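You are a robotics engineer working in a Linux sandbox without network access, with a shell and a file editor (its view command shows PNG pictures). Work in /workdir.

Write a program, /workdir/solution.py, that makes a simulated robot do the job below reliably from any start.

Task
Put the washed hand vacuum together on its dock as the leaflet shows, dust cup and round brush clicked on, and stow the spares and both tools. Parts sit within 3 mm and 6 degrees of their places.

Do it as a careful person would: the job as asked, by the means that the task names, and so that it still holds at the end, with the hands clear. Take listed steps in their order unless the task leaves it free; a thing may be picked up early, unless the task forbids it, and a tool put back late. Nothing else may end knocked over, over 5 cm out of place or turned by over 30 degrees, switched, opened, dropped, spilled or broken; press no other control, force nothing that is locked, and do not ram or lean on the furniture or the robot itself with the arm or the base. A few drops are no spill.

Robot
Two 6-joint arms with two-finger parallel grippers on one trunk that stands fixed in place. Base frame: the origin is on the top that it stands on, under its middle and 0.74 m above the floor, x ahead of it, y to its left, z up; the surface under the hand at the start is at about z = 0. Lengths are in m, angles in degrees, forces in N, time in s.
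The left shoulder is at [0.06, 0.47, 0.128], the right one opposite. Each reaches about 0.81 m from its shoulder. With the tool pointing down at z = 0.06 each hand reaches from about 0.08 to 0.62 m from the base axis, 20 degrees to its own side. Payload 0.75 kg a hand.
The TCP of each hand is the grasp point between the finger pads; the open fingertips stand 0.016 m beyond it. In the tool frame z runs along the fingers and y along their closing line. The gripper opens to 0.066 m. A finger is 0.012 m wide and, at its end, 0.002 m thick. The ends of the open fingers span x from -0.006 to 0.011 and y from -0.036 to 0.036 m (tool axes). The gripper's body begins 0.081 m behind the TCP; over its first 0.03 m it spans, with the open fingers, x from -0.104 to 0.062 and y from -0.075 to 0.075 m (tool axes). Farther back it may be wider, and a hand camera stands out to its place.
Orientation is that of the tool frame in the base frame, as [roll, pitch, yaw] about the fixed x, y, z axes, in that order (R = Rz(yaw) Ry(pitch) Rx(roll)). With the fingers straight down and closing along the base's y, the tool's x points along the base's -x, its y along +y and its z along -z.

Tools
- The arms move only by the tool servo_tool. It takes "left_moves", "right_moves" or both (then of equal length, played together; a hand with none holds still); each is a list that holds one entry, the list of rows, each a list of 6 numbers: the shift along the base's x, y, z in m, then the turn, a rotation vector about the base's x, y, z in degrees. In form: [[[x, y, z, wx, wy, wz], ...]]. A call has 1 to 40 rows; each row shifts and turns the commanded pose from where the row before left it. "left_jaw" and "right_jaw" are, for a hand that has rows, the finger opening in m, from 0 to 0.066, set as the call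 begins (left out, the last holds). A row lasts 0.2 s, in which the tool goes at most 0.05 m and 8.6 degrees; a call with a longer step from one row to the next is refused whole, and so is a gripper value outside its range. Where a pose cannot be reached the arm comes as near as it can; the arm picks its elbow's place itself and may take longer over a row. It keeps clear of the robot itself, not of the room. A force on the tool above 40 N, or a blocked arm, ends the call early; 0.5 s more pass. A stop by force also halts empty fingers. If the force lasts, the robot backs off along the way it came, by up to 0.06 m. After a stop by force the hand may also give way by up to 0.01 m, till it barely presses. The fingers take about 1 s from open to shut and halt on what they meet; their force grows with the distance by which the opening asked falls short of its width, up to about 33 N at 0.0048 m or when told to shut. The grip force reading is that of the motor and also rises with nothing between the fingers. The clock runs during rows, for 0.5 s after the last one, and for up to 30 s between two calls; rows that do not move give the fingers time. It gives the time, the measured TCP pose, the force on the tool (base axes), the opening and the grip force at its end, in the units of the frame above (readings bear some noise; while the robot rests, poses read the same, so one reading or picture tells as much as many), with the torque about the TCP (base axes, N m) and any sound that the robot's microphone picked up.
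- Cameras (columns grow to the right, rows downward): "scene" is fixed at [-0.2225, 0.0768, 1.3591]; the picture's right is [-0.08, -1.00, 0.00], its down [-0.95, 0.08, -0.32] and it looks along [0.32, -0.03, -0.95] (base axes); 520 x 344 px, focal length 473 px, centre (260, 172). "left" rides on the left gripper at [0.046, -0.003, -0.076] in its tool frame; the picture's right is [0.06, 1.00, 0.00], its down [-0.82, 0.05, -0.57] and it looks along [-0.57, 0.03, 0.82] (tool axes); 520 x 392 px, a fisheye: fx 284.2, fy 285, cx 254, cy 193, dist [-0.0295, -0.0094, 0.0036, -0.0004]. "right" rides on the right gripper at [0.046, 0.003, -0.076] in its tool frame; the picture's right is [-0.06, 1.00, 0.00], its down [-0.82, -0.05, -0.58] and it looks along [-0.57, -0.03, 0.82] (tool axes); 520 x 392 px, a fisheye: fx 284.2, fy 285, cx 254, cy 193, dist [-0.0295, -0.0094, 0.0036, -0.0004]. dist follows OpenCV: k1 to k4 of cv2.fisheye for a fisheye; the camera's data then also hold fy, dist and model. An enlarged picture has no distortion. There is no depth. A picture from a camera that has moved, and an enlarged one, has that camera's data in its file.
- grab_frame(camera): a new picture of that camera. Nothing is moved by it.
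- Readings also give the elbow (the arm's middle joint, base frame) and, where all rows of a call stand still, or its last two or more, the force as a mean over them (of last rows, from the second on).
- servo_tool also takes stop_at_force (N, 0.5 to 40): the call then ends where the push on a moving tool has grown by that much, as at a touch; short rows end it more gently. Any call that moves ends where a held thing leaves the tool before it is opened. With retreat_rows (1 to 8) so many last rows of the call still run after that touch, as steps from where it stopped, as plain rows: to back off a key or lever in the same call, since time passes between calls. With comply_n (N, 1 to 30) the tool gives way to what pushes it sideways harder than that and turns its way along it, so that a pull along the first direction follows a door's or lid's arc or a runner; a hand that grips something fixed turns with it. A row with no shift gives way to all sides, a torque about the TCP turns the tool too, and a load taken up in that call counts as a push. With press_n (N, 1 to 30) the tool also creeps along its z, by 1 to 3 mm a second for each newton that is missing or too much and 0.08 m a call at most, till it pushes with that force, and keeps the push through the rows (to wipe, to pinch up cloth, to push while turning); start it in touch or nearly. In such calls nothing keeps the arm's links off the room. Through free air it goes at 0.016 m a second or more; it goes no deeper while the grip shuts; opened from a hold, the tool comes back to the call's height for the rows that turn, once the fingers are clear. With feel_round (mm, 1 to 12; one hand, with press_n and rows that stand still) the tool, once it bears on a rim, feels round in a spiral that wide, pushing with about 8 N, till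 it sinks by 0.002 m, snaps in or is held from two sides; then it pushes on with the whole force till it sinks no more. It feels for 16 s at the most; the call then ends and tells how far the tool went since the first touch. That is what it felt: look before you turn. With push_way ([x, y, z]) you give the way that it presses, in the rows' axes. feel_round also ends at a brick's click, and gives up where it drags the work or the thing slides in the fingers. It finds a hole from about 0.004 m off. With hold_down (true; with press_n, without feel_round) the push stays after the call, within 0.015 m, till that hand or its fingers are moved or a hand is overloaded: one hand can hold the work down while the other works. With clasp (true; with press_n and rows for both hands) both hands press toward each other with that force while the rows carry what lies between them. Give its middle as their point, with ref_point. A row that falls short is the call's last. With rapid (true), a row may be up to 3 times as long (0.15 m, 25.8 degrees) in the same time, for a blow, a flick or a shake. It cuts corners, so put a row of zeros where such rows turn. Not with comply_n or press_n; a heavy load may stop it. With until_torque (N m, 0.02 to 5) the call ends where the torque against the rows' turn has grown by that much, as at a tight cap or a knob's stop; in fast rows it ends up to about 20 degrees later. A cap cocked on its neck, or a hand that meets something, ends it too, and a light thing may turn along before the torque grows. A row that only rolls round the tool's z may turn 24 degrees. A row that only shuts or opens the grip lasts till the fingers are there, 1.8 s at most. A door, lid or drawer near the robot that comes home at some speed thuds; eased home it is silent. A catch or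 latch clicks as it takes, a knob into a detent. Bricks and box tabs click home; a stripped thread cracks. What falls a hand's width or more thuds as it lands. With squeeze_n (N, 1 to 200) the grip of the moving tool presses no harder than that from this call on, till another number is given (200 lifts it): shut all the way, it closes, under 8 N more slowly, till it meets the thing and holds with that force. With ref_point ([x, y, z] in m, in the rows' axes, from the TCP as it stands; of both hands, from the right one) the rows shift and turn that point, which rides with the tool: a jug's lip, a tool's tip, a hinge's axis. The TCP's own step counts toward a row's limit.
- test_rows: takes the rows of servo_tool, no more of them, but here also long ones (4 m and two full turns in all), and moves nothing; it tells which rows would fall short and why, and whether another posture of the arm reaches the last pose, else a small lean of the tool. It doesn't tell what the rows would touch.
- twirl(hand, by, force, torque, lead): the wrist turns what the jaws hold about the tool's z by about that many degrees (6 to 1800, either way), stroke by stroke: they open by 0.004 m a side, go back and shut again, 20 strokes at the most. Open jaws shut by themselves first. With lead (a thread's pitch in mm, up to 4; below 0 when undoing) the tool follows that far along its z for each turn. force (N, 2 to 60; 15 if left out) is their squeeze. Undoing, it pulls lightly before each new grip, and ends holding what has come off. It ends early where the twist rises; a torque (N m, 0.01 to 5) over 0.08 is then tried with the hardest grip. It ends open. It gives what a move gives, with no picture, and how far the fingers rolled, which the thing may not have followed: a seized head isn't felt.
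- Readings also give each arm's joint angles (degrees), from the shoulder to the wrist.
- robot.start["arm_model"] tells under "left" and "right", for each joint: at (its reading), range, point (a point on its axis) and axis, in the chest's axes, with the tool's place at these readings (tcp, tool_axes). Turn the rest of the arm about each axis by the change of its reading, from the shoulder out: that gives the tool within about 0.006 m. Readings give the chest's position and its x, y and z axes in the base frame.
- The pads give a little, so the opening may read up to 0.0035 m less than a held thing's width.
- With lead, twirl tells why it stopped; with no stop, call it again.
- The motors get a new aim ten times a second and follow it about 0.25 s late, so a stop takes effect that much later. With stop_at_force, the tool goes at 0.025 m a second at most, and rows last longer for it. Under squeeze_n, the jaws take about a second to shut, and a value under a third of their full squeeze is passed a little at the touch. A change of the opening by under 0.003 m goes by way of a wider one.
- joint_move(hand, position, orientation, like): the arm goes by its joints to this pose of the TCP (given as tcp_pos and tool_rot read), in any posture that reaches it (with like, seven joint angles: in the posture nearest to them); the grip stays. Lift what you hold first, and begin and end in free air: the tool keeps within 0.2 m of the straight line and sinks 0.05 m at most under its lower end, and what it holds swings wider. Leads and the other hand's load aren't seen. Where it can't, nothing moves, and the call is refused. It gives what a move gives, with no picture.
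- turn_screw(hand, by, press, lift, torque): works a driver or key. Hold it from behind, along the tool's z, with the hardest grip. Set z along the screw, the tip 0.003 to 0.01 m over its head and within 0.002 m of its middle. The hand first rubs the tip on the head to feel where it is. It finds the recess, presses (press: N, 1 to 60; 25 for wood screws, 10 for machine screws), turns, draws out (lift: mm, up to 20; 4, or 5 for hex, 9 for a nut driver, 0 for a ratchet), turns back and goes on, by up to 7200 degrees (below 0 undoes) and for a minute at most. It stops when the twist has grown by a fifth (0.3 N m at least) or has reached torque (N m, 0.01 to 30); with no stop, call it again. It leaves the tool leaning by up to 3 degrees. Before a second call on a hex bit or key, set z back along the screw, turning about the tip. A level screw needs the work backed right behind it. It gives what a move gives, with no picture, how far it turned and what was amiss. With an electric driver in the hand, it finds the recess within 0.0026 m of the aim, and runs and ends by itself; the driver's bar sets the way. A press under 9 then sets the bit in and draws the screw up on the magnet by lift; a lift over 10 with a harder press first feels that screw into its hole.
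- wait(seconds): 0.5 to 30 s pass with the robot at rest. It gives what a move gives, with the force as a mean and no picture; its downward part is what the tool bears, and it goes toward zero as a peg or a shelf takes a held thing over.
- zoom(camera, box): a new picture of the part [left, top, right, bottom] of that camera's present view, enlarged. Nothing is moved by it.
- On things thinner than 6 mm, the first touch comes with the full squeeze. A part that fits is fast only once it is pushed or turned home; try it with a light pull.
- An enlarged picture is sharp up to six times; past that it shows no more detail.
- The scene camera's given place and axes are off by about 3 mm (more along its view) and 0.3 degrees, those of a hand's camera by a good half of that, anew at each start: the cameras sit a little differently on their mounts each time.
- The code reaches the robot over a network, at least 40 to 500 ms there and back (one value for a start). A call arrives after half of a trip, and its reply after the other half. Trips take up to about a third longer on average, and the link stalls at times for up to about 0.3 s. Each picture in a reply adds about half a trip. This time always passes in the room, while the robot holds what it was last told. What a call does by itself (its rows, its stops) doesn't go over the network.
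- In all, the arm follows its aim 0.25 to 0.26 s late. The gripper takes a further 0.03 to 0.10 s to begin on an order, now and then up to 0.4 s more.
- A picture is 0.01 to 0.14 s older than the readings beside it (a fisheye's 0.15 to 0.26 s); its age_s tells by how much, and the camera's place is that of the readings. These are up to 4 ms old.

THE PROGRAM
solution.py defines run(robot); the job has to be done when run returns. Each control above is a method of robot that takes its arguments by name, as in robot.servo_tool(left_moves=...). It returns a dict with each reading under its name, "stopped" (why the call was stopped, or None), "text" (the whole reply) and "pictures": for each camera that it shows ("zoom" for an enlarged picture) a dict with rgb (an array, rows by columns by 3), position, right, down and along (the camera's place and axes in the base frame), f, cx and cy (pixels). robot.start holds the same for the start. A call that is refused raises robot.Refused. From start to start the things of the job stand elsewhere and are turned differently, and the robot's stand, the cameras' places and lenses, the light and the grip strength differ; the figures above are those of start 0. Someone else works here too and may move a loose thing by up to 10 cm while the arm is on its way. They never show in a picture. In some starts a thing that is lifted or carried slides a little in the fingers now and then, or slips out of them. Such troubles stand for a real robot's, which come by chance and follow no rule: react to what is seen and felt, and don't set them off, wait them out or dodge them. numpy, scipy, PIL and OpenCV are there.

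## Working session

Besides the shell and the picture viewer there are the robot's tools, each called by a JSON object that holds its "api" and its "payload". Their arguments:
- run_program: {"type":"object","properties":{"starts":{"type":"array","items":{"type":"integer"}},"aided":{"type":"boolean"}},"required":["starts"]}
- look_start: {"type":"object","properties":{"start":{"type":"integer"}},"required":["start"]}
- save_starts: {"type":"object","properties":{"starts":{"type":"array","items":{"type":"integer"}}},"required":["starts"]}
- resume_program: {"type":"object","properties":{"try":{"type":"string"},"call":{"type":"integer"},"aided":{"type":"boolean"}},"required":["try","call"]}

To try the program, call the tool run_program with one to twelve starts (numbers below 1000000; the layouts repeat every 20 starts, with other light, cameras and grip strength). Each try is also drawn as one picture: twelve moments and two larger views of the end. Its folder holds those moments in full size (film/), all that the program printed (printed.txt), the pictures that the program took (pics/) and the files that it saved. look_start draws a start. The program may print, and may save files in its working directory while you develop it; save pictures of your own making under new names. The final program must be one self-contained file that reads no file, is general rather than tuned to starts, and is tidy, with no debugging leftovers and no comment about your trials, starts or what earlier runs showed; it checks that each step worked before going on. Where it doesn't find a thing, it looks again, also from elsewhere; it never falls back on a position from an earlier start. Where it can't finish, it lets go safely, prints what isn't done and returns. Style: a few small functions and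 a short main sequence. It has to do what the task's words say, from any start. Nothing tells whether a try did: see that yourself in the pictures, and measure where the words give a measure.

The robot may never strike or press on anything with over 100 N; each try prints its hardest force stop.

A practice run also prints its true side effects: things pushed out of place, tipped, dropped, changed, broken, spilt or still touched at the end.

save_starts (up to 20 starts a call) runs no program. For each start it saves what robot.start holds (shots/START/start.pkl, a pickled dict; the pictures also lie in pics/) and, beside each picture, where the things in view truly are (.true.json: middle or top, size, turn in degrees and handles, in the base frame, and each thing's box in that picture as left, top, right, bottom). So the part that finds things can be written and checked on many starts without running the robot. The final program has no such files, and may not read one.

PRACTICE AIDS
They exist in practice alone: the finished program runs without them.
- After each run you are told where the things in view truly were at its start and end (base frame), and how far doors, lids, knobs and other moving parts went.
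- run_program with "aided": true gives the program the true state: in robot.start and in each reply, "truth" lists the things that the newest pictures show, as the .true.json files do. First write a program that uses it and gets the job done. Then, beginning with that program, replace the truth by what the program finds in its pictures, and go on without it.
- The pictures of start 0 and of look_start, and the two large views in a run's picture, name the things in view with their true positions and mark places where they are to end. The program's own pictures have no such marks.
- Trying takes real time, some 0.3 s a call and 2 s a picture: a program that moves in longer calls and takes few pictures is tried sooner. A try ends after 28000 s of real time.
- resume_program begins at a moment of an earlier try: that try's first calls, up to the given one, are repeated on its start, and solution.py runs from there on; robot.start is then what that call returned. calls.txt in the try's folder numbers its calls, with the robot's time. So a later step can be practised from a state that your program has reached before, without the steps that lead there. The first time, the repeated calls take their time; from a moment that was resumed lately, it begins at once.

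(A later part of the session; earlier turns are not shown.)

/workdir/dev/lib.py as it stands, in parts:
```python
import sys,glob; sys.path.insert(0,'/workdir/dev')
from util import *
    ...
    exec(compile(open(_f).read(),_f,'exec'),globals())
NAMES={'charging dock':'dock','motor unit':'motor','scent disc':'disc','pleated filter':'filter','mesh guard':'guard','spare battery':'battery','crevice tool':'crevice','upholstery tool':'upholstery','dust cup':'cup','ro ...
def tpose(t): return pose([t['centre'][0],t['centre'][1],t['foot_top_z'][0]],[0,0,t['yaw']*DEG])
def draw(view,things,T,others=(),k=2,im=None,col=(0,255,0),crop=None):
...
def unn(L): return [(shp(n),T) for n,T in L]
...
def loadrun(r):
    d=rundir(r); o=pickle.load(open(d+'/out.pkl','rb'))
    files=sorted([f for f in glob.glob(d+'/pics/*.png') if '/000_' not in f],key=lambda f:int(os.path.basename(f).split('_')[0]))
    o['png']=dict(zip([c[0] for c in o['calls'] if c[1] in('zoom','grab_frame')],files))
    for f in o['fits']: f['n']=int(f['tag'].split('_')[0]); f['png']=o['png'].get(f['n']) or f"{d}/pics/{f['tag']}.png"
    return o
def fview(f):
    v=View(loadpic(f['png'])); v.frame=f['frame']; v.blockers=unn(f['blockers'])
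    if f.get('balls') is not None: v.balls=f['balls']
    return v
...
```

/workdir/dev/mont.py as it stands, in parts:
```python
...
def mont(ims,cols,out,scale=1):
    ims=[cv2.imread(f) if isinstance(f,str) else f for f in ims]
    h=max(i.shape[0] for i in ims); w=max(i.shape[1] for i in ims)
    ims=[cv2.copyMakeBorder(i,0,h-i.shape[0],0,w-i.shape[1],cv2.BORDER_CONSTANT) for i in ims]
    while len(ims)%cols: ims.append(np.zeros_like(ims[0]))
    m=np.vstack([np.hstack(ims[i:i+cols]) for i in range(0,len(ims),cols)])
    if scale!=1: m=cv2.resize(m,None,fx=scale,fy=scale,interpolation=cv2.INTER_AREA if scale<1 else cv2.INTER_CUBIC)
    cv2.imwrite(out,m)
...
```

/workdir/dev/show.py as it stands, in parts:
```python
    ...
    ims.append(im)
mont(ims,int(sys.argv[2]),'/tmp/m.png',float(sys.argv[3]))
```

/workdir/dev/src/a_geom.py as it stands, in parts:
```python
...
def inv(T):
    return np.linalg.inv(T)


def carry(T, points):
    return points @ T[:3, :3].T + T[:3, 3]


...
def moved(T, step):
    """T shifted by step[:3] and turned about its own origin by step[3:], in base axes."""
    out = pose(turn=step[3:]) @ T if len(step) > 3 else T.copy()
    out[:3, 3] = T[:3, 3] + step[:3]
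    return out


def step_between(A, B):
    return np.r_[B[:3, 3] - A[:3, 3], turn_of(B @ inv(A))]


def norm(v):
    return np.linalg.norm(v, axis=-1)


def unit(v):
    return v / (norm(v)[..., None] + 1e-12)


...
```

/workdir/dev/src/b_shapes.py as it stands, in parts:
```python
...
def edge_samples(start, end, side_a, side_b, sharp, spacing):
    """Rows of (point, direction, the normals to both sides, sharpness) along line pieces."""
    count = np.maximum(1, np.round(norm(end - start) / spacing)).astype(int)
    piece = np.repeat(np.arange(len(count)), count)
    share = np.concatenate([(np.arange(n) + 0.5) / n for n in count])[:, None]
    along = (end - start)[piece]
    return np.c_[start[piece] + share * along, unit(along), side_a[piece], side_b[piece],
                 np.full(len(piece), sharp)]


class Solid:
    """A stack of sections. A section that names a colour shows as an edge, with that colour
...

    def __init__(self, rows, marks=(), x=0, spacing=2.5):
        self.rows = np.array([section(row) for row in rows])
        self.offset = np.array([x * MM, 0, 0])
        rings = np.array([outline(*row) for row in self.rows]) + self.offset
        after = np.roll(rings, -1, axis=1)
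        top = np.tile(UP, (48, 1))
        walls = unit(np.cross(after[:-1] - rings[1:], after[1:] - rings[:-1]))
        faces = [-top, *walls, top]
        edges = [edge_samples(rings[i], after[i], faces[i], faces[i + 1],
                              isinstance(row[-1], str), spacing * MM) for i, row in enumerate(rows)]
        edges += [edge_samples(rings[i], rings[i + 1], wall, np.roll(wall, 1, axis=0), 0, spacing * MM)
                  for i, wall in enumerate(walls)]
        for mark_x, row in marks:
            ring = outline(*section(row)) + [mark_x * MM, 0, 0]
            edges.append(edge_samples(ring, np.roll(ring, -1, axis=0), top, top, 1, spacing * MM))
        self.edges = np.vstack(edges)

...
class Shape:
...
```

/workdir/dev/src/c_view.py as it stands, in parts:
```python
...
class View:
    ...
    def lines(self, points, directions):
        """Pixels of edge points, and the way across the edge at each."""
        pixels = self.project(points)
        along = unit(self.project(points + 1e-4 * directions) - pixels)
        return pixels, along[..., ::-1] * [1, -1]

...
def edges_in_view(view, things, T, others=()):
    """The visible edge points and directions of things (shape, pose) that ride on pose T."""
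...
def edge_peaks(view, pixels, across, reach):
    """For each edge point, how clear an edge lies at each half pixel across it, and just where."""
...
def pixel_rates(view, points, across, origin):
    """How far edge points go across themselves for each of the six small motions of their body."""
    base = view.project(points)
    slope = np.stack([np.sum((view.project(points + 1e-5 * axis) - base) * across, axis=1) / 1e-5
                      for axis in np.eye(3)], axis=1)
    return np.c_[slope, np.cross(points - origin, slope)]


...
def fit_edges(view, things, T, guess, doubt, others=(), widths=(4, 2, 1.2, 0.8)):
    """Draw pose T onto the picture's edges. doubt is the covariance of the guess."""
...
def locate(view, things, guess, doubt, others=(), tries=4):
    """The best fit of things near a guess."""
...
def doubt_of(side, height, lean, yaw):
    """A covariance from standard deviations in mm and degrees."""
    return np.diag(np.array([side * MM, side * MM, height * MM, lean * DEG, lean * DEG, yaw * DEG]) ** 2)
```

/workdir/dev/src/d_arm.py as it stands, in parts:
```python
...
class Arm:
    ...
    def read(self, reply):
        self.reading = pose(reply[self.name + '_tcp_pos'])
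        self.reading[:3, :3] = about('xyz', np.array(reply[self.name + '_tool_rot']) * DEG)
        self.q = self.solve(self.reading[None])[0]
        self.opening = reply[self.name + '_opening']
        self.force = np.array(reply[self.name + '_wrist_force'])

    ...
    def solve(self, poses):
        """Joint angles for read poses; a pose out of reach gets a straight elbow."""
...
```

```bash
cd /workdir/dev; cat > /tmp/a.py <<'E'
import sys; sys.path.insert(0,'/workdir/dev')
from lib import *
o=loadrun('13:14'); last=None
for n,name,kw,r in o['calls']:
    for t in r.get('truth',[]):
        if t['name']=='charging dock' and t['centre']!=last: print(n,name,r.get('t'),t['centre'],t['yaw'],r.get('left_tcp_pos')); last=t['centre']
ims=[]
for run in('13:0','13:11'):
  o=loadrun(run); seen=set()
  for f in o['fits']:
    k=f['things'][0][0]
    if 'zoom' in f['tag'] and k not in seen and run=='13:0':
        seen.add(k); im=draw(fview(f),unn(f['things']),f['T'],unn(f['others'])); ims.append(im); cv2.putText(im,'%s %.2f'%(f['tag'],f['score']),(10,30),0,1,(0,0,255),2)
f=[f for f in o['fits'] if 'zoom' in f['tag']]
ims+=[draw(fview(f),unn(f['things']),f['T'],unn(f['others'])) for f in f[1:3]]
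mont(ims,4,'/tmp/m.png',0.47)
E
python /tmp/a.py; grep follow ../runs/013_start7/log.txt | sed 's/  */ /g' | head -16
```

```text
1 servo_tool 4.0 [0.314, -0.01, 0.026] -89.0 [0.2955, 0.5558, 0.2516]
20 servo_tool 19.0 [0.254, -0.052, 0.026] -91.0 [0.2743, 0.0714, 0.1092]
1 t4 follow 15 [-0.52 1.29 2.1 -0.19 -0.07 -0.1 ] [-0.14 0.39 0.13 0.06 -0.12 -0.17] [-1. 1.]
2 t9 follow 13 [ 1.68 0.41 1.4 0.41 -0.04 0.2 ] [ 0.03 0.29 0.17 -0.12 -0.09 0.08] [-1. 1.]
15 t20 follow 14 [-0.98 -3.26 -1.36 0.06 0.28 0.14] [-0.06 0.22 0.26 0.11 -0.15 -0.04] [ 1. -1.]
17 t24 follow 5 [-0.52 0.9 -0.62 -0.02 0.59 -0.35] [-0.16 0.21 0.26 0.33 -0.22 -0.34] [-1. 1.]
20 t27 follow 3 [-1.73 -0.3 0.45 -0.14 0.14 -0.23] [-0.12 0.26 0.22 0.41 -0.21 -0.4 ] [ 1. -1.]
23 t31 follow 4 [-1.93 0.58 -0.53 -0.13 0.17 0.01] [-0.1 0.35 0.04 0.48 -0.12 -0.4 ] [ 1. -1.]
26 t36 follow 10 [-1.81 0.14 0.19 -0.08 0.39 -0.35] [-0.14 0.4 0.02 0.46 -0.32 -0.43] [ 1. -1.]
29 t41 follow 9 [ 0.02 -0.04 -0.52 -0.16 -0.09 0.17] [-0.15 0.41 -0.04 0.48 -0.22 -0.39] [ 1. -1.]
32 t47 follow 19 [-3.84 1.43 -1.53 -0.05 0.76 -0.57] [-0.26 0.43 -0.07 0.18 -0.27 -0.21] [1. 1.]
35 t54 follow 17 [-1.44 -0.28 0.26 -0.62 0.25 -0.2 ] [-0.34 0.48 -0.13 0.46 -0.29 -0.51] [ 1. -1.]
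38 t58 follow 6 [-0.56 -1.33 1.25 -0.28 -0.05 -0.22] [-0.27 0.55 -0.1 0.54 -0.31 -0.55] [-1. 1.]
41 t61 follow 2 [ 0.11 0.61 0.46 0.04 -0.07 -0.06] [-0.31 0.6 -0.1 0.53 -0.35 -0.6 ] [ 1. -1.]
44 t66 follow 6 [-2.51 0.01 0.46 0.01 0.32 -0.33] [-0.23 0.66 -0.11 0.76 -0.43 -0.79] [ 1. -1.]
47 t69 follow 3 [-0.73 -0.98 0.11 -0.19 -0.11 -0.07] [-0.16 0.65 -0.11 0.72 -0.37 -0.72] [ 1. -1.]
50 t74 follow 13 [-0.26 3.4 -3.06 0.07 0.64 -0.36] [-0.39 0.49 -0.03 0.47 -0.63 -0.72] [ 1. -1.]
53 t80 follow 11 [ 0.18 -0.86 -0.22 -0.36 -0.27 0.05] [-0.39 0.52 -0.11 0.57 -0.48 -0.75] [ 1. -1.]
```

View /tmp/m.png

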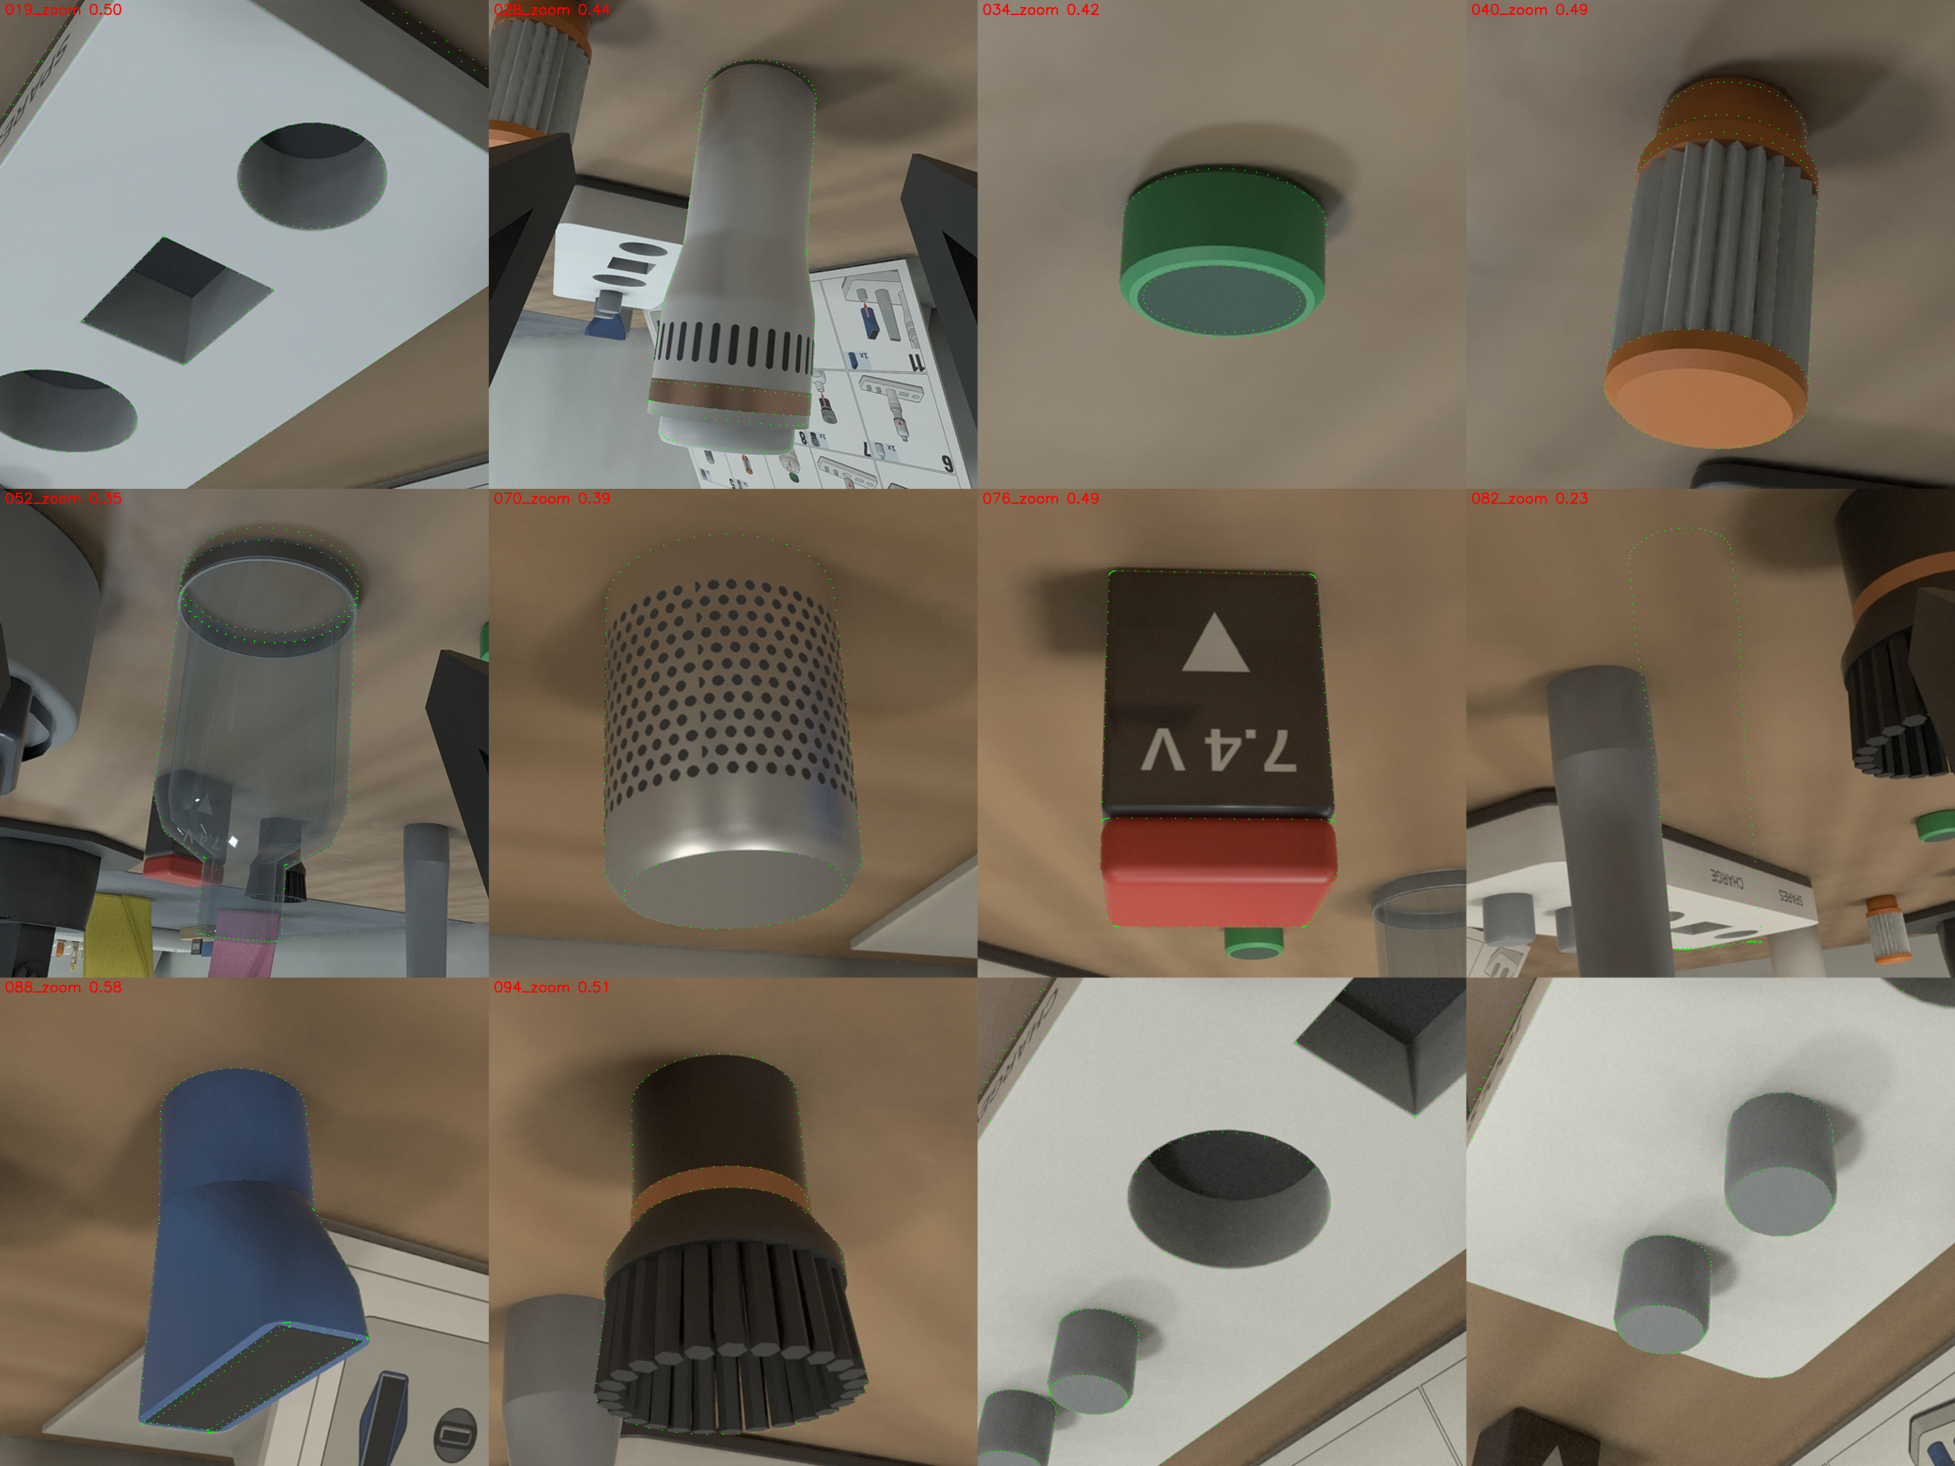

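```bash
cd /workdir/dev; cat > /tmp/a.py <<'E'
import sys; sys.path.insert(0,'/workdir/dev')
from lib import *
ims=[]
for k,runs in(('cup',('13:7','13:11')),('crevice',('13:7','13:11')),('motor',('13:11',)),('upholstery',('13:11',))):
 for run in runs:
  for f in loadrun(run)['fits']:
    if 'zoom' in f['tag'] and f['things'][0][0]==k:
        im=draw(fview(f),unn(f['things']),f['T'],unn(f['others']),crop=(640,960))[::-1,::-1].copy(); ims.append(im); cv2.putText(im,'%s %.2f'%(f['tag'],f['score']),(10,30),0,1,(0,0,255),2)
mont(ims,4,'/tmp/m.png',0.66)
E
python /tmp/a.py
```

```text
(no output)
```

View /tmp/m.png

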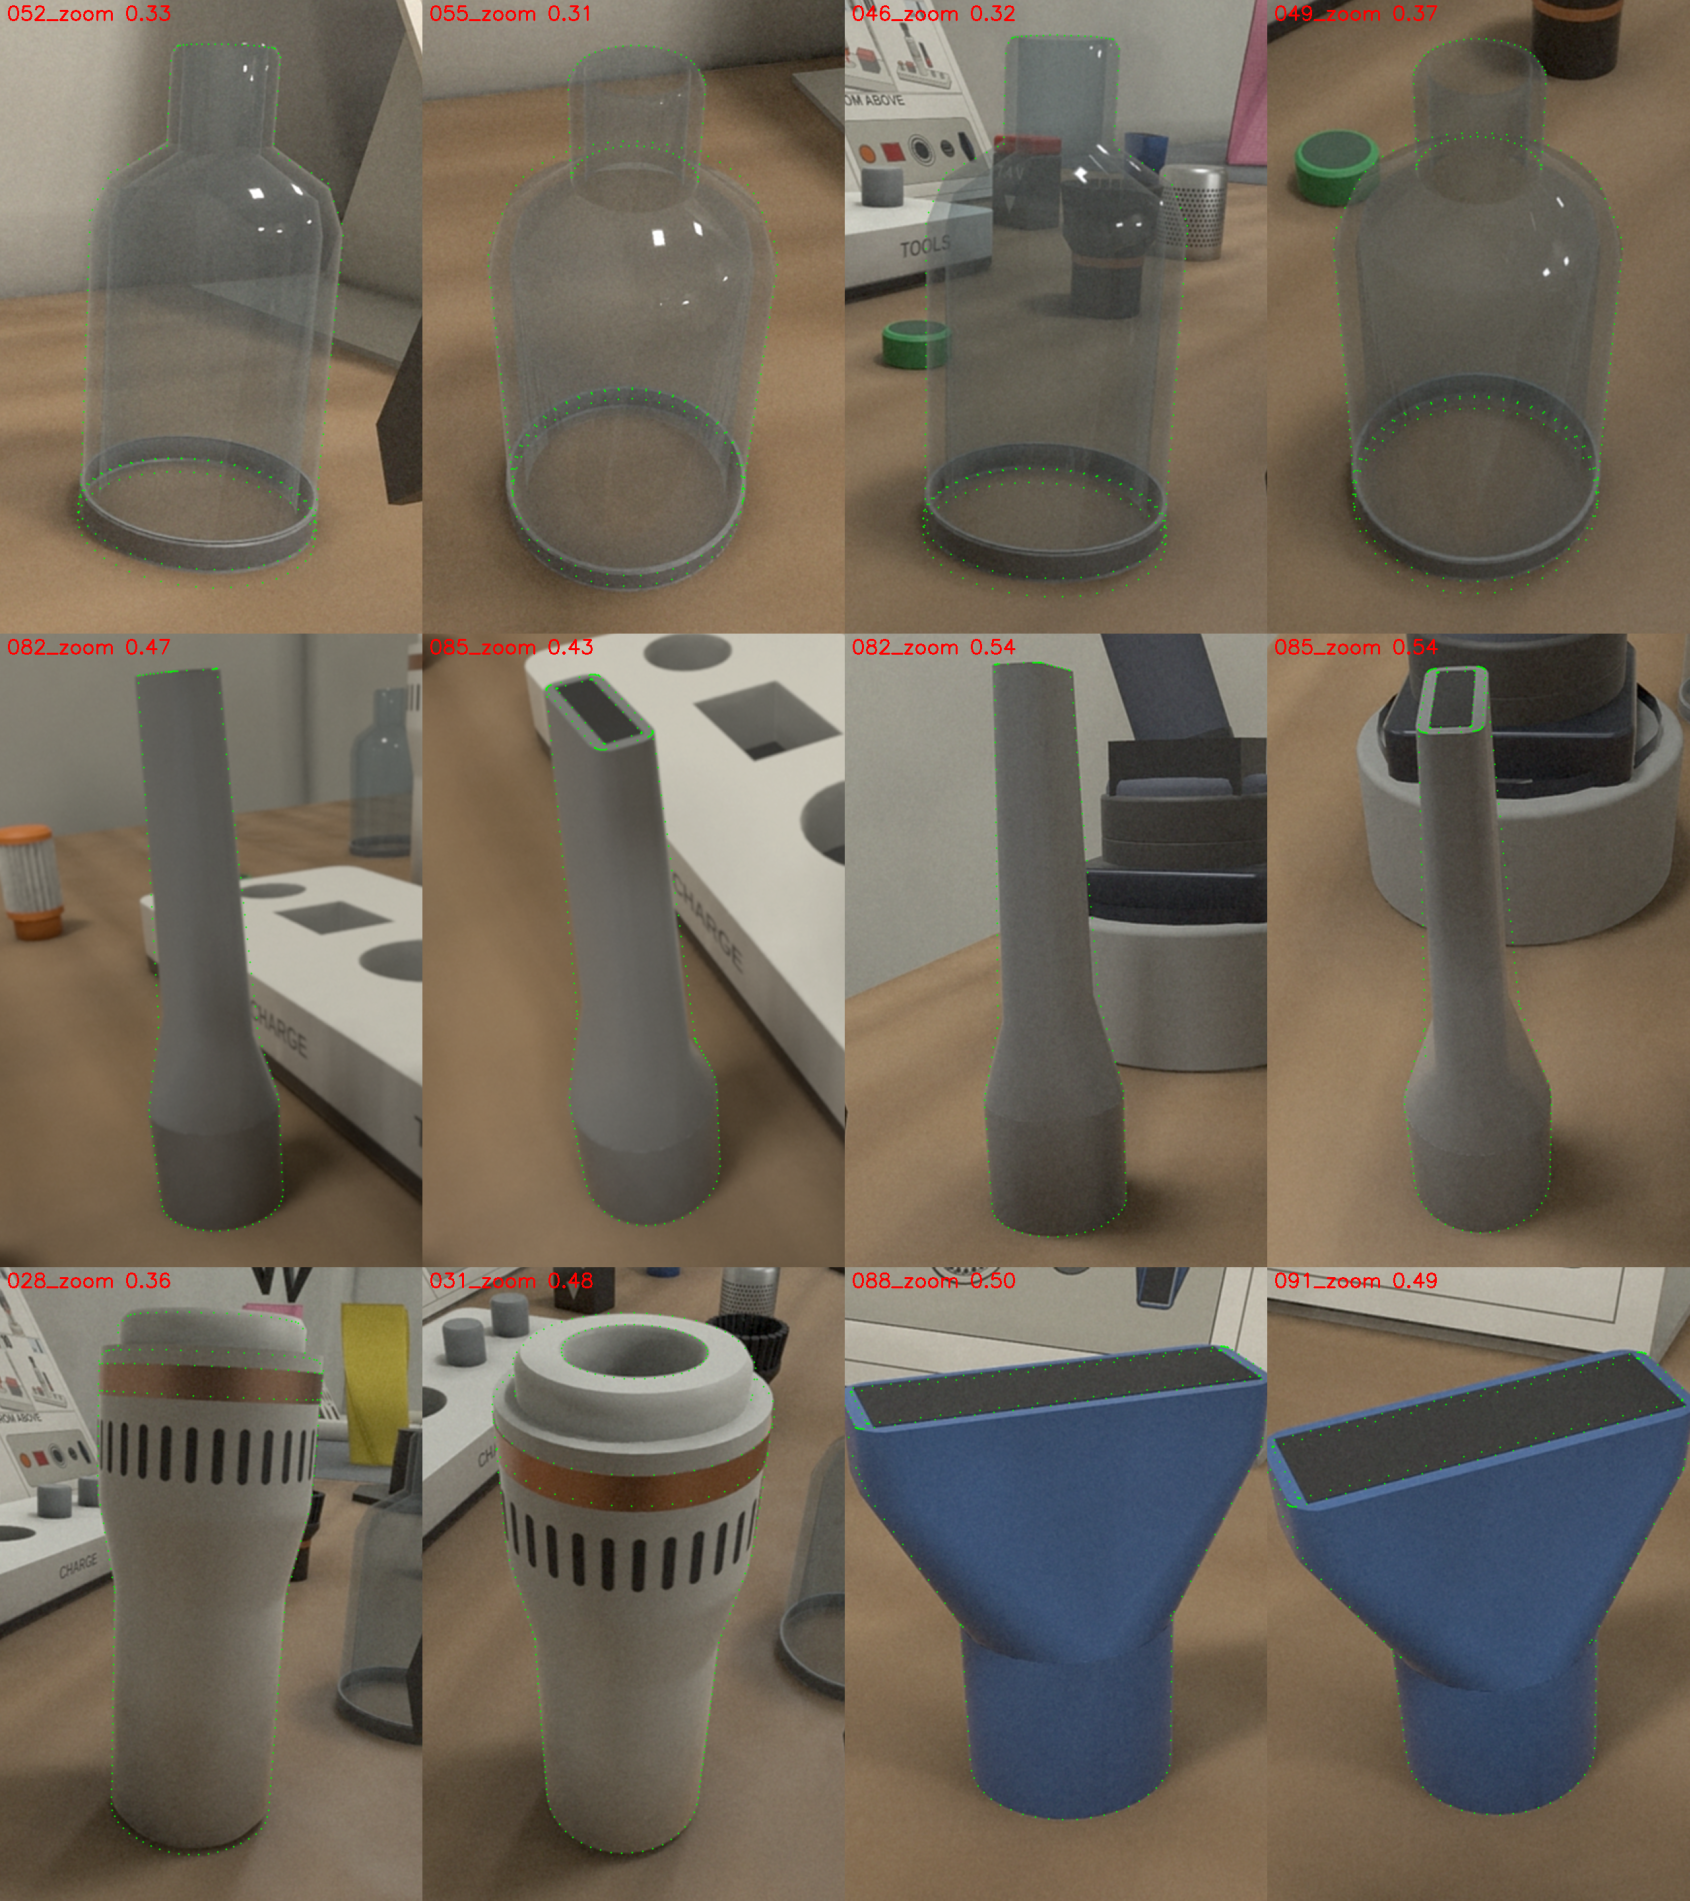

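```bash
cd /workdir/dev; python - <<'E'
s=open('src/b_shapes.py').read()
s=s.replace("""    count = np.maximum(1, np.round(norm(end - start) / spacing)).astype(int)
    piece = np.repeat(np.arange(len(count)), count)
    share = np.concatenate([(np.arange(n) + 0.5) / n for n in count])[:, None]
    along = (end - start)[piece]
    return np.c_[start[piece] + share * along, unit(along), side_a[piece], side_b[piece],
                 np.full(len(piece), sharp)]
""","""    run = np.r_[0, np.cumsum(norm(end - start))]
    spots = np.interp(np.arange(spacing / 2, run[-1] - 1e-9, spacing), run, np.arange(len(run)))
    piece, along = spots.astype(int), (end - start)[spots.astype(int)]
    return np.c_[start[piece] + (spots - piece)[:, None] * along, unit(along), side_a[piece], side_b[piece],
                 np.full(len(piece), sharp)]
""").replace("spacing=2.5):","spacing=2.03):")
open('src/b_shapes.py','w').write(s)
E
cat > calib.py <<'E'
from lib import *
import re
M={
'motor':"Shape(Solid([(0,{a=20},'white'),({b=2.5},{c=22.5}),({d=66},{c}),({e=92},{f=27}),({g=114.5},{f},'copper'),({h=121},{f},'white'),({i=125},{f}),({i}+0.01,{j=23}),({k=131},{j}),(133,{l=21})],[(0,(133,{m=13.5},'copper'))]))",
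'disc':"Shape(Solid([(0,{a=11},'green'),({b=1.5},12.5),({c=11},12.5),({d=12},{e=11.5})],[(0,({d}+0.1,{f=10},'felt'))]))",
'filter':"Shape(Solid([(0,{a=10.5},'orange'),({b=2},{c=12.5}),({d=12},{c}),({d}+0.01,{e=15}),({f=16},{e},'white'),({g=50},{e},'orange'),({h=53},{e}),(55,{i=13})]))",
'guard':"Shape(Solid([(0,{a=19.5},'steel'),({b=48},{a}),(52,{c=16.5},'grey')]))",
'cup':"Shape(Solid([(0,{a=27.3},'smoke'),({b=6},{a},'smoke'),({b}+0.01,{c=27}),({d=68},{c}),({e=78},{f=22.5}),({g=85},{h=11.3}),({i=103.5},{h}),(105,{j=10})]),clear=True)",
'brush':"Shape(Solid([(0,{a=15.3},'black'),({b=23},{a},'copper'),({c=27},{a},'black'),({d=35},{e=20}),({f=36},{g=19.5}),({h=55.7},{i=21.7})]))",
'battery':"Shape(Solid([(0,{a=19},{a}-5,0.5,'black'),({b=1.5},20,15,{c=1.5}),({d=52},20,15,{c},'red'),({e=60.5},20,15,{f=2}),({g=62},{h=18.5},{h}-5,1)]))",
'crevice':"Shape(Solid([(0,{a=15.3},'grey'),({b=26},{a}),({c=43},{d=13},{e=6.5},{f=5}),(115,{g=11},{h=4.5},{i=2},'grey')],[(0,(115.1,{j=9},{k=2.5},0.1,'black'))]))",
'upholstery':"Shape(Solid([(0,{a=15.3},'blue'),({b=26},{a}),({c=50},{d=9},{e=27},{f=5}),(60,{g=8},{h=28},{i=2},'blue')],[(0,(60.1,{j=6},{k=26},0.1,'black'))]))",
'dock':"Shape(Solid([(0,150,{a=55},{b=13}),({c=4},150,{a},{b},'white'),(32,150,{a},{b},'white')],[({d=-122},(32,{e=15.5},'black')),({f=-66},(32,{g=20.5},{h=15.5},0.1,'black')),({o=0},(32,{i=23},'black'))],spacing=4),*[Solid([(32,{j=11},'grey'),({k=52},{j},'grey')],x=x) for x in ({m=64},{n=116})])"}
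runs=[loadrun(r) for r in('13:7','13:0','13:11','13:14')]
for kind in sys.argv[1:] or M:
    P=dict((k,float(v)) for k,v in re.findall(r'\{(\w)=([-\d.]+)\}',M[kind])); names=list(P); p0=np.array(list(P.values())); p=p0.copy()
    text=lambda p,fmt='%.8f': re.sub(r'\{(\w)[^}]*\}',lambda m:fmt%p[names.index(m[1])],M[kind])
    F=[f for i,o in enumerate(runs) for f in o['fits'] if f['things'][0][0]==kind and ('zoom' in f['tag'] or kind=='dock') and not(kind=='dock' and i==3 and f['n']>19)]
    S=eval(text(p)); D=[]
    for f in F:
        v=fview(f); fit=locate(v,[(S,np.eye(4))],f['guess'],f['doubt']+doubt_of(2,2,2,1,2),unn(f['others'])); D.append([v,fit.T,f,fit.score])
    D=[d for d in D if d[3]>0.27]
    for width in (4,3,2,2,1.5,1.2,1,0.8,0.8,0.8):
        S=eval(text(p)); S2=[eval(text(p+1e-6*e)) for e in np.eye(len(p))]
        dE=np.stack([(s.edges[:,:3]-S.edges[:,:3])/1e-6 if len(s.edges)==len(S.edges) else 0*S.edges[:,:3] for s in S2],1); dE[norm(dE)>0.2]=0
        H=np.eye(len(p))/1.5**2; g=(p0-p)/1.5**2
        from scipy.spatial import cKDTree; tree=cKDTree(S.edges[:,:3])
        for d in D:
            v,T,f,_=d; doubt=f['doubt']+doubt_of(3,3,3,1,3)
            fit=fit_edges(v,[(S,np.eye(4))],T,f['guess'],doubt,unn(f['others']),widths=(width,)); T=d[1]=fit.T; d[3]=fit.score
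            pts,dirs=edges_in_view(v,[(S,np.eye(4))],T,unn(f['others'])); px,ac=v.lines(pts,dirs)
            clear,off=edge_peaks(v,px,ac,np.ceil(2.5*width+1)); pull=clear*np.exp(-0.5*(off/width)**2); b=pull.argmax(1); e=np.arange(len(pts)); w=pull[e,b]/(1.5*width)**2; r=off[e,b]
            A=pixel_rates(v,pts,ac,T[:3,3]); B=np.einsum('nk,npk->np',A[:,:3]@T[:3,:3],dE[tree.query(carry(inv(T),pts))[1]])
            K=np.linalg.inv(doubt); Haa=A.T*w@A+K; Hab=A.T*w@B; X=np.linalg.solve(Haa,Hab)
            H+=B.T*w@B-Hab.T@X; g+=B.T*w@r-X.T@(A.T*w@r+K@step_between(T,f['guess'])); d.append(X)
        dp=np.linalg.solve(H,g); p=p+dp
        for d in D: d[1]=moved(d[1],-d.pop()@dp)
    print(kind,text(p,'%.2f'),'\n  sd',np.sqrt(np.linalg.inv(H).diagonal()).round(2),'scores',np.round([d[3] for d in D],2)[:10],flush=True)
E
time python calib.py
```

```text
Traceback (most recent call last):
  File "/workdir/dev/calib.py", line 21, in <module>
    v=fview(f); fit=locate(v,[(S,np.eye(4))],f['guess'],f['doubt']+doubt_of(2,2,2,1,2),unn(f['others'])); D.append([v,fit.T,f,fit.score])
                                                                   ~~~~~~~~^^^^^^^^^^^
TypeError: doubt_of() takes 4 positional arguments but 5 were given

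real	0m0.517s
user	0m0.524s
sys	0m0.068s
```

```bash
cd /workdir; ls; ls dev dev/src dev/tests runs; wc -l dev/src/* dev/*.py dev/tests/*
```

```text
dev
pics
runs
shots
solution.py
start0
dev:
an_cmd.py
an_model.py
build.py
calib.py
kin0.py
lib.py
mont.py
show.py
smoke.py
src
t_plan.py
tests
util.py
z_dev.py

dev/src:
a_geom.py
b_shapes.py
c_view.py
d_arm.py
e_plan.py

dev/tests:
arm.py
calib.py
first.py

runs:
002_start7
003_start7
004_start4
004_start6
004_start9
005_start29
006_start19
006_start7
007_start6
008_start6
009_start2
009_start7
010_start2
010_start7
011_start2
011_start7
012_start0
012_start11
012_start14
012_start7
013_start0
013_start11
013_start14
013_start7
   60 dev/src/a_geom.py
  118 dev/src/b_shapes.py
  183 dev/src/c_view.py
  239 dev/src/d_arm.py
  221 dev/src/e_plan.py
   14 dev/an_cmd.py
   39 dev/an_model.py
   10 dev/build.py
   38 dev/calib.py
   23 dev/kin0.py
   43 dev/lib.py
   11 dev/mont.py
   12 dev/show.py
   31 dev/smoke.py
    9 dev/t_plan.py
   27 dev/util.py
   52 dev/z_dev.py
   15 dev/tests/arm.py
   26 dev/tests/calib.py
   53 dev/tests/first.py
 1224 total
```

```bash
cd /workdir/dev; cat src/a_geom.py src/b_shapes.py
```

```text
import itertools

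import cv2
import numpy as np
from scipy.spatial.distance import cdist
from scipy.spatial.transform import Rotation

MM = 0.001
DEG = np.pi / 180
UP = np.array([0.0, 0.0, 1.0])


# ---------------------------------------------------------------- poses

def pose(shift=(0, 0, 0), turn=(0, 0, 0)):
    """A 4x4 pose from a position and a rotation vector."""
    T = np.eye(4)
    T[:3, :3] = cv2.Rodrigues(np.asarray(turn, float))[0]
    T[:3, 3] = shift
    return T


def inv(T):
    return np.linalg.inv(T)


def carry(T, points):
    return points @ T[:3, :3].T + T[:3, 3]


def turn_of(T):
    return Rotation.from_matrix(T[:3, :3]).as_rotvec()


def moved(T, step):
    """T shifted by step[:3] and turned about its own origin by step[3:], in base axes."""
    out = pose(turn=step[3:]) @ T if len(step) > 3 else T.copy()
    out[:3, 3] = T[:3, 3] + step[:3]
    return out


def step_between(A, B):
    return np.r_[B[:3, 3] - A[:3, 3], turn_of(B @ inv(A))]


def norm(v):
    return np.linalg.norm(v, axis=-1)


def unit(v):
    return v / (norm(v)[..., None] + 1e-12)


def yaw_of(T):
    return np.arctan2(T[1, 0], T[0, 0])


def lean_of(T):
    return np.arccos(np.clip(T[2, 2], -1, 1))


# ---------------------------------------------------------------- shapes

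def outline(z, half_x, half_y, corner):
    """48 points round a rounded rectangle; a circle if all three sizes are equal."""
    angle = (np.arange(48) + 0.5) * np.pi / 24
    way = np.c_[np.cos(angle), np.sin(angle)]
    return np.c_[np.sign(way) * [half_x - corner, half_y - corner] + corner * way, np.full(48, z)]


def section(row):
    """(z, radius) or (z, half x, half y, corner radius) in mm, as four numbers in m."""
    sizes = [v for v in row if not isinstance(v, str)]
    return np.array(sizes if len(sizes) == 4 else sizes + sizes[1:] * 2, float) * MM


def edge_samples(start, end, side_a, side_b, sharp, spacing):
    """Rows of (point, direction, the normals to both sides, sharpness) along line pieces."""
    run = np.r_[0, np.cumsum(norm(end - start))]
    spots = np.interp(np.arange(spacing / 2, run[-1] - 1e-9, spacing), run, np.arange(len(run)))
    piece, along = spots.astype(int), (end - start)[spots.astype(int)]
    return np.c_[start[piece] + (spots - piece)[:, None] * along, unit(along), side_a[piece], side_b[piece],
                 np.full(len(piece), sharp)]


class Solid:
    """A stack of sections. A section that names a colour shows as an edge, with that colour
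    above it. Marks are further lines on the top face."""

    def __init__(self, rows, marks=(), x=0, spacing=2.03):
        self.rows = np.array([section(row) for row in rows])
        self.offset = np.array([x * MM, 0, 0])
        rings = np.array([outline(*row) for row in self.rows]) + self.offset
        after = np.roll(rings, -1, axis=1)
        top = np.tile(UP, (48, 1))
        walls = unit(np.cross(after[:-1] - rings[1:], after[1:] - rings[:-1]))
        faces = [-top, *walls, top]
        edges = [edge_samples(rings[i], after[i], faces[i], faces[i + 1],
                              isinstance(row[-1], str), spacing * MM) for i, row in enumerate(rows)]
        edges += [edge_samples(rings[i], rings[i + 1], wall, np.roll(wall, 1, axis=0), 0, spacing * MM)
                  for i, wall in enumerate(walls)]
        for mark_x, row in marks:
            ring = outline(*section(row)) + [mark_x * MM, 0, 0]
            edges.append(edge_samples(ring, np.roll(ring, -1, axis=0), top, top, 1, spacing * MM))
        self.edges = np.vstack(edges)

    def gap(self, points):
        """About how far points lie outside the solid (below 0: inside)."""
        x, y, z = np.moveaxis(points - self.offset, -1, 0)
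        half_x, half_y, corner = (np.interp(z, self.rows[:, 0], self.rows[:, i]) for i in (1, 2, 3))
        dx, dy = abs(x) - half_x + corner, abs(y) - half_y + corner
        side = np.hypot(dx.clip(0), dy.clip(0)) + np.maximum(dx, dy).clip(None, 0) - corner
        above = np.maximum(z - self.rows[-1, 0], self.rows[0, 0] - z)
        return np.hypot(side.clip(0), above.clip(0)) + np.maximum(side, above).clip(None, 0)


class Shape:
    def __init__(self, *solids, clear=False):
        self.solids, self.clear = solids, clear
        self.edges = np.vstack([solid.edges for solid in solids])
        self.height = self.edges[:, 2].max()
        self.radius = norm(self.edges[:, :2]).max()
        self.round = bool(np.all(solids[0].rows[:, 1] == solids[0].rows[:, 2]))

    def gap(self, points):
        return np.min([solid.gap(points) for solid in self.solids], axis=0)

    def hides(self, points, eye, margin):
        """Which points the shape hides from an eye (all in its own frame)."""
        ray = unit(eye - points)
        to_middle = UP * self.height / 2 - points
        nearest = np.sum(to_middle * ray, axis=1)
        ball = np.hypot(self.radius, self.height / 2) + abs(margin)
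        half = np.sqrt((ball ** 2 - norm(to_middle) ** 2 + nearest ** 2).clip(0))
        first, last = (nearest - half).clip(MM), np.minimum(nearest + half, norm(eye - points))
        hidden = last > first
        if hidden.any():
            depth = np.linspace(first[hidden], last[hidden], 32)[..., None]
            hidden[hidden] = self.gap(points[hidden] + depth * ray[hidden]).min(axis=0) < margin
        return hidden

    def seen_edges(self, eye):
        """Points and directions of the lines that the shape shows to an eye in its own frame."""
        E = self.edges
        ray = eye - E[:, :3]
        front_a, front_b = np.sum(ray * E[:, 6:9], axis=1) > 0, np.sum(ray * E[:, 9:12], axis=1) > 0
        E = E[(front_a != front_b) | (E[:, 12] > 0) & (front_a | self.clear)]
        if not self.clear:
            E = E[~self.hides(E[:, :3], eye, -0.15 * MM)]
        return E[:, :3], E[:, 3:6]


PEG = [(32, 11, 'grey'), (50.5, 11), (52, 10, 'grey')]
SHAPES = {
    'dock': Shape(Solid([(0, 150, 55, 13), (4, 150, 55, 13, 'white'), (32, 150, 55, 13, 'white')],
                        [(-122, (32, 15.5, 'black')), (-66, (32, 20.5, 15.5, 0.3, 'black')),
                         (0, (32, 23, 'black'))], spacing=4),
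                  Solid(PEG, x=64), Solid(PEG, x=116)),
    'motor': Shape(Solid([(0, 20, 'white'), (2.5, 22.5), (66, 22.5), (92, 27), (116, 27, 'copper'),
                          (122, 27, 'white'), (123.5, 27), (125, 25.5), (125.01, 22.5), (131, 22.5),
                          (133, 20.5)], [(0, (133, 13.5, 'copper'))])),
    'disc': Shape(Solid([(0, 11, 'green'), (1.5, 12.5), (10.5, 12.5), (12, 11)],
                        [(0, (12, 9.5, 'felt'))])),
    'filter': Shape(Solid([(0, 10.5, 'orange'), (2, 12.5), (10, 12.5), (10.01, 13.5), (12, 15), (15, 15, 'white'),
                           (51, 15, 'orange'), (53.5, 15), (55, 13.5)])),
    'guard': Shape(Solid([(0, 19.5, 'steel'), (48, 19.5), (52, 16.5, 'grey')])),
    'cup': Shape(Solid([(0, 27, 'smoke'), (4, 27, 'smoke'), (4.01, 26.5), (70, 26.5), (79, 22.5), (85, 11),
                        (103.5, 11), (105, 10)]), clear=True),
    'brush': Shape(Solid([(0, 15.3, 'black'), (23, 15.3, 'copper'), (27, 15.3, 'black'), (34, 20),
                          (36, 20), (56, 21.7)])),
    'battery': Shape(Solid([(0, 20, 15, 1.5, 'black'), (52, 20, 15, 1.5, 'red'), (60.5, 20, 15, 2),
                            (62, 18.5, 13.5, 1)])),
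    'crevice': Shape(Solid([(0, 15.3, 'grey'), (26, 15.3), (45, 13, 9, 6), (115, 11, 4.5, 1.5, 'grey')],
                           [(0, (115, 9.5, 3, 0.3, 'black'))])),
    'upholstery': Shape(Solid([(0, 15.3, 'blue'), (26, 15.3), (50, 9, 27, 3), (60, 8, 28, 1, 'blue')],
                              [(0, (60, 6.5, 26.5, 0.3, 'black'))])),
}
```

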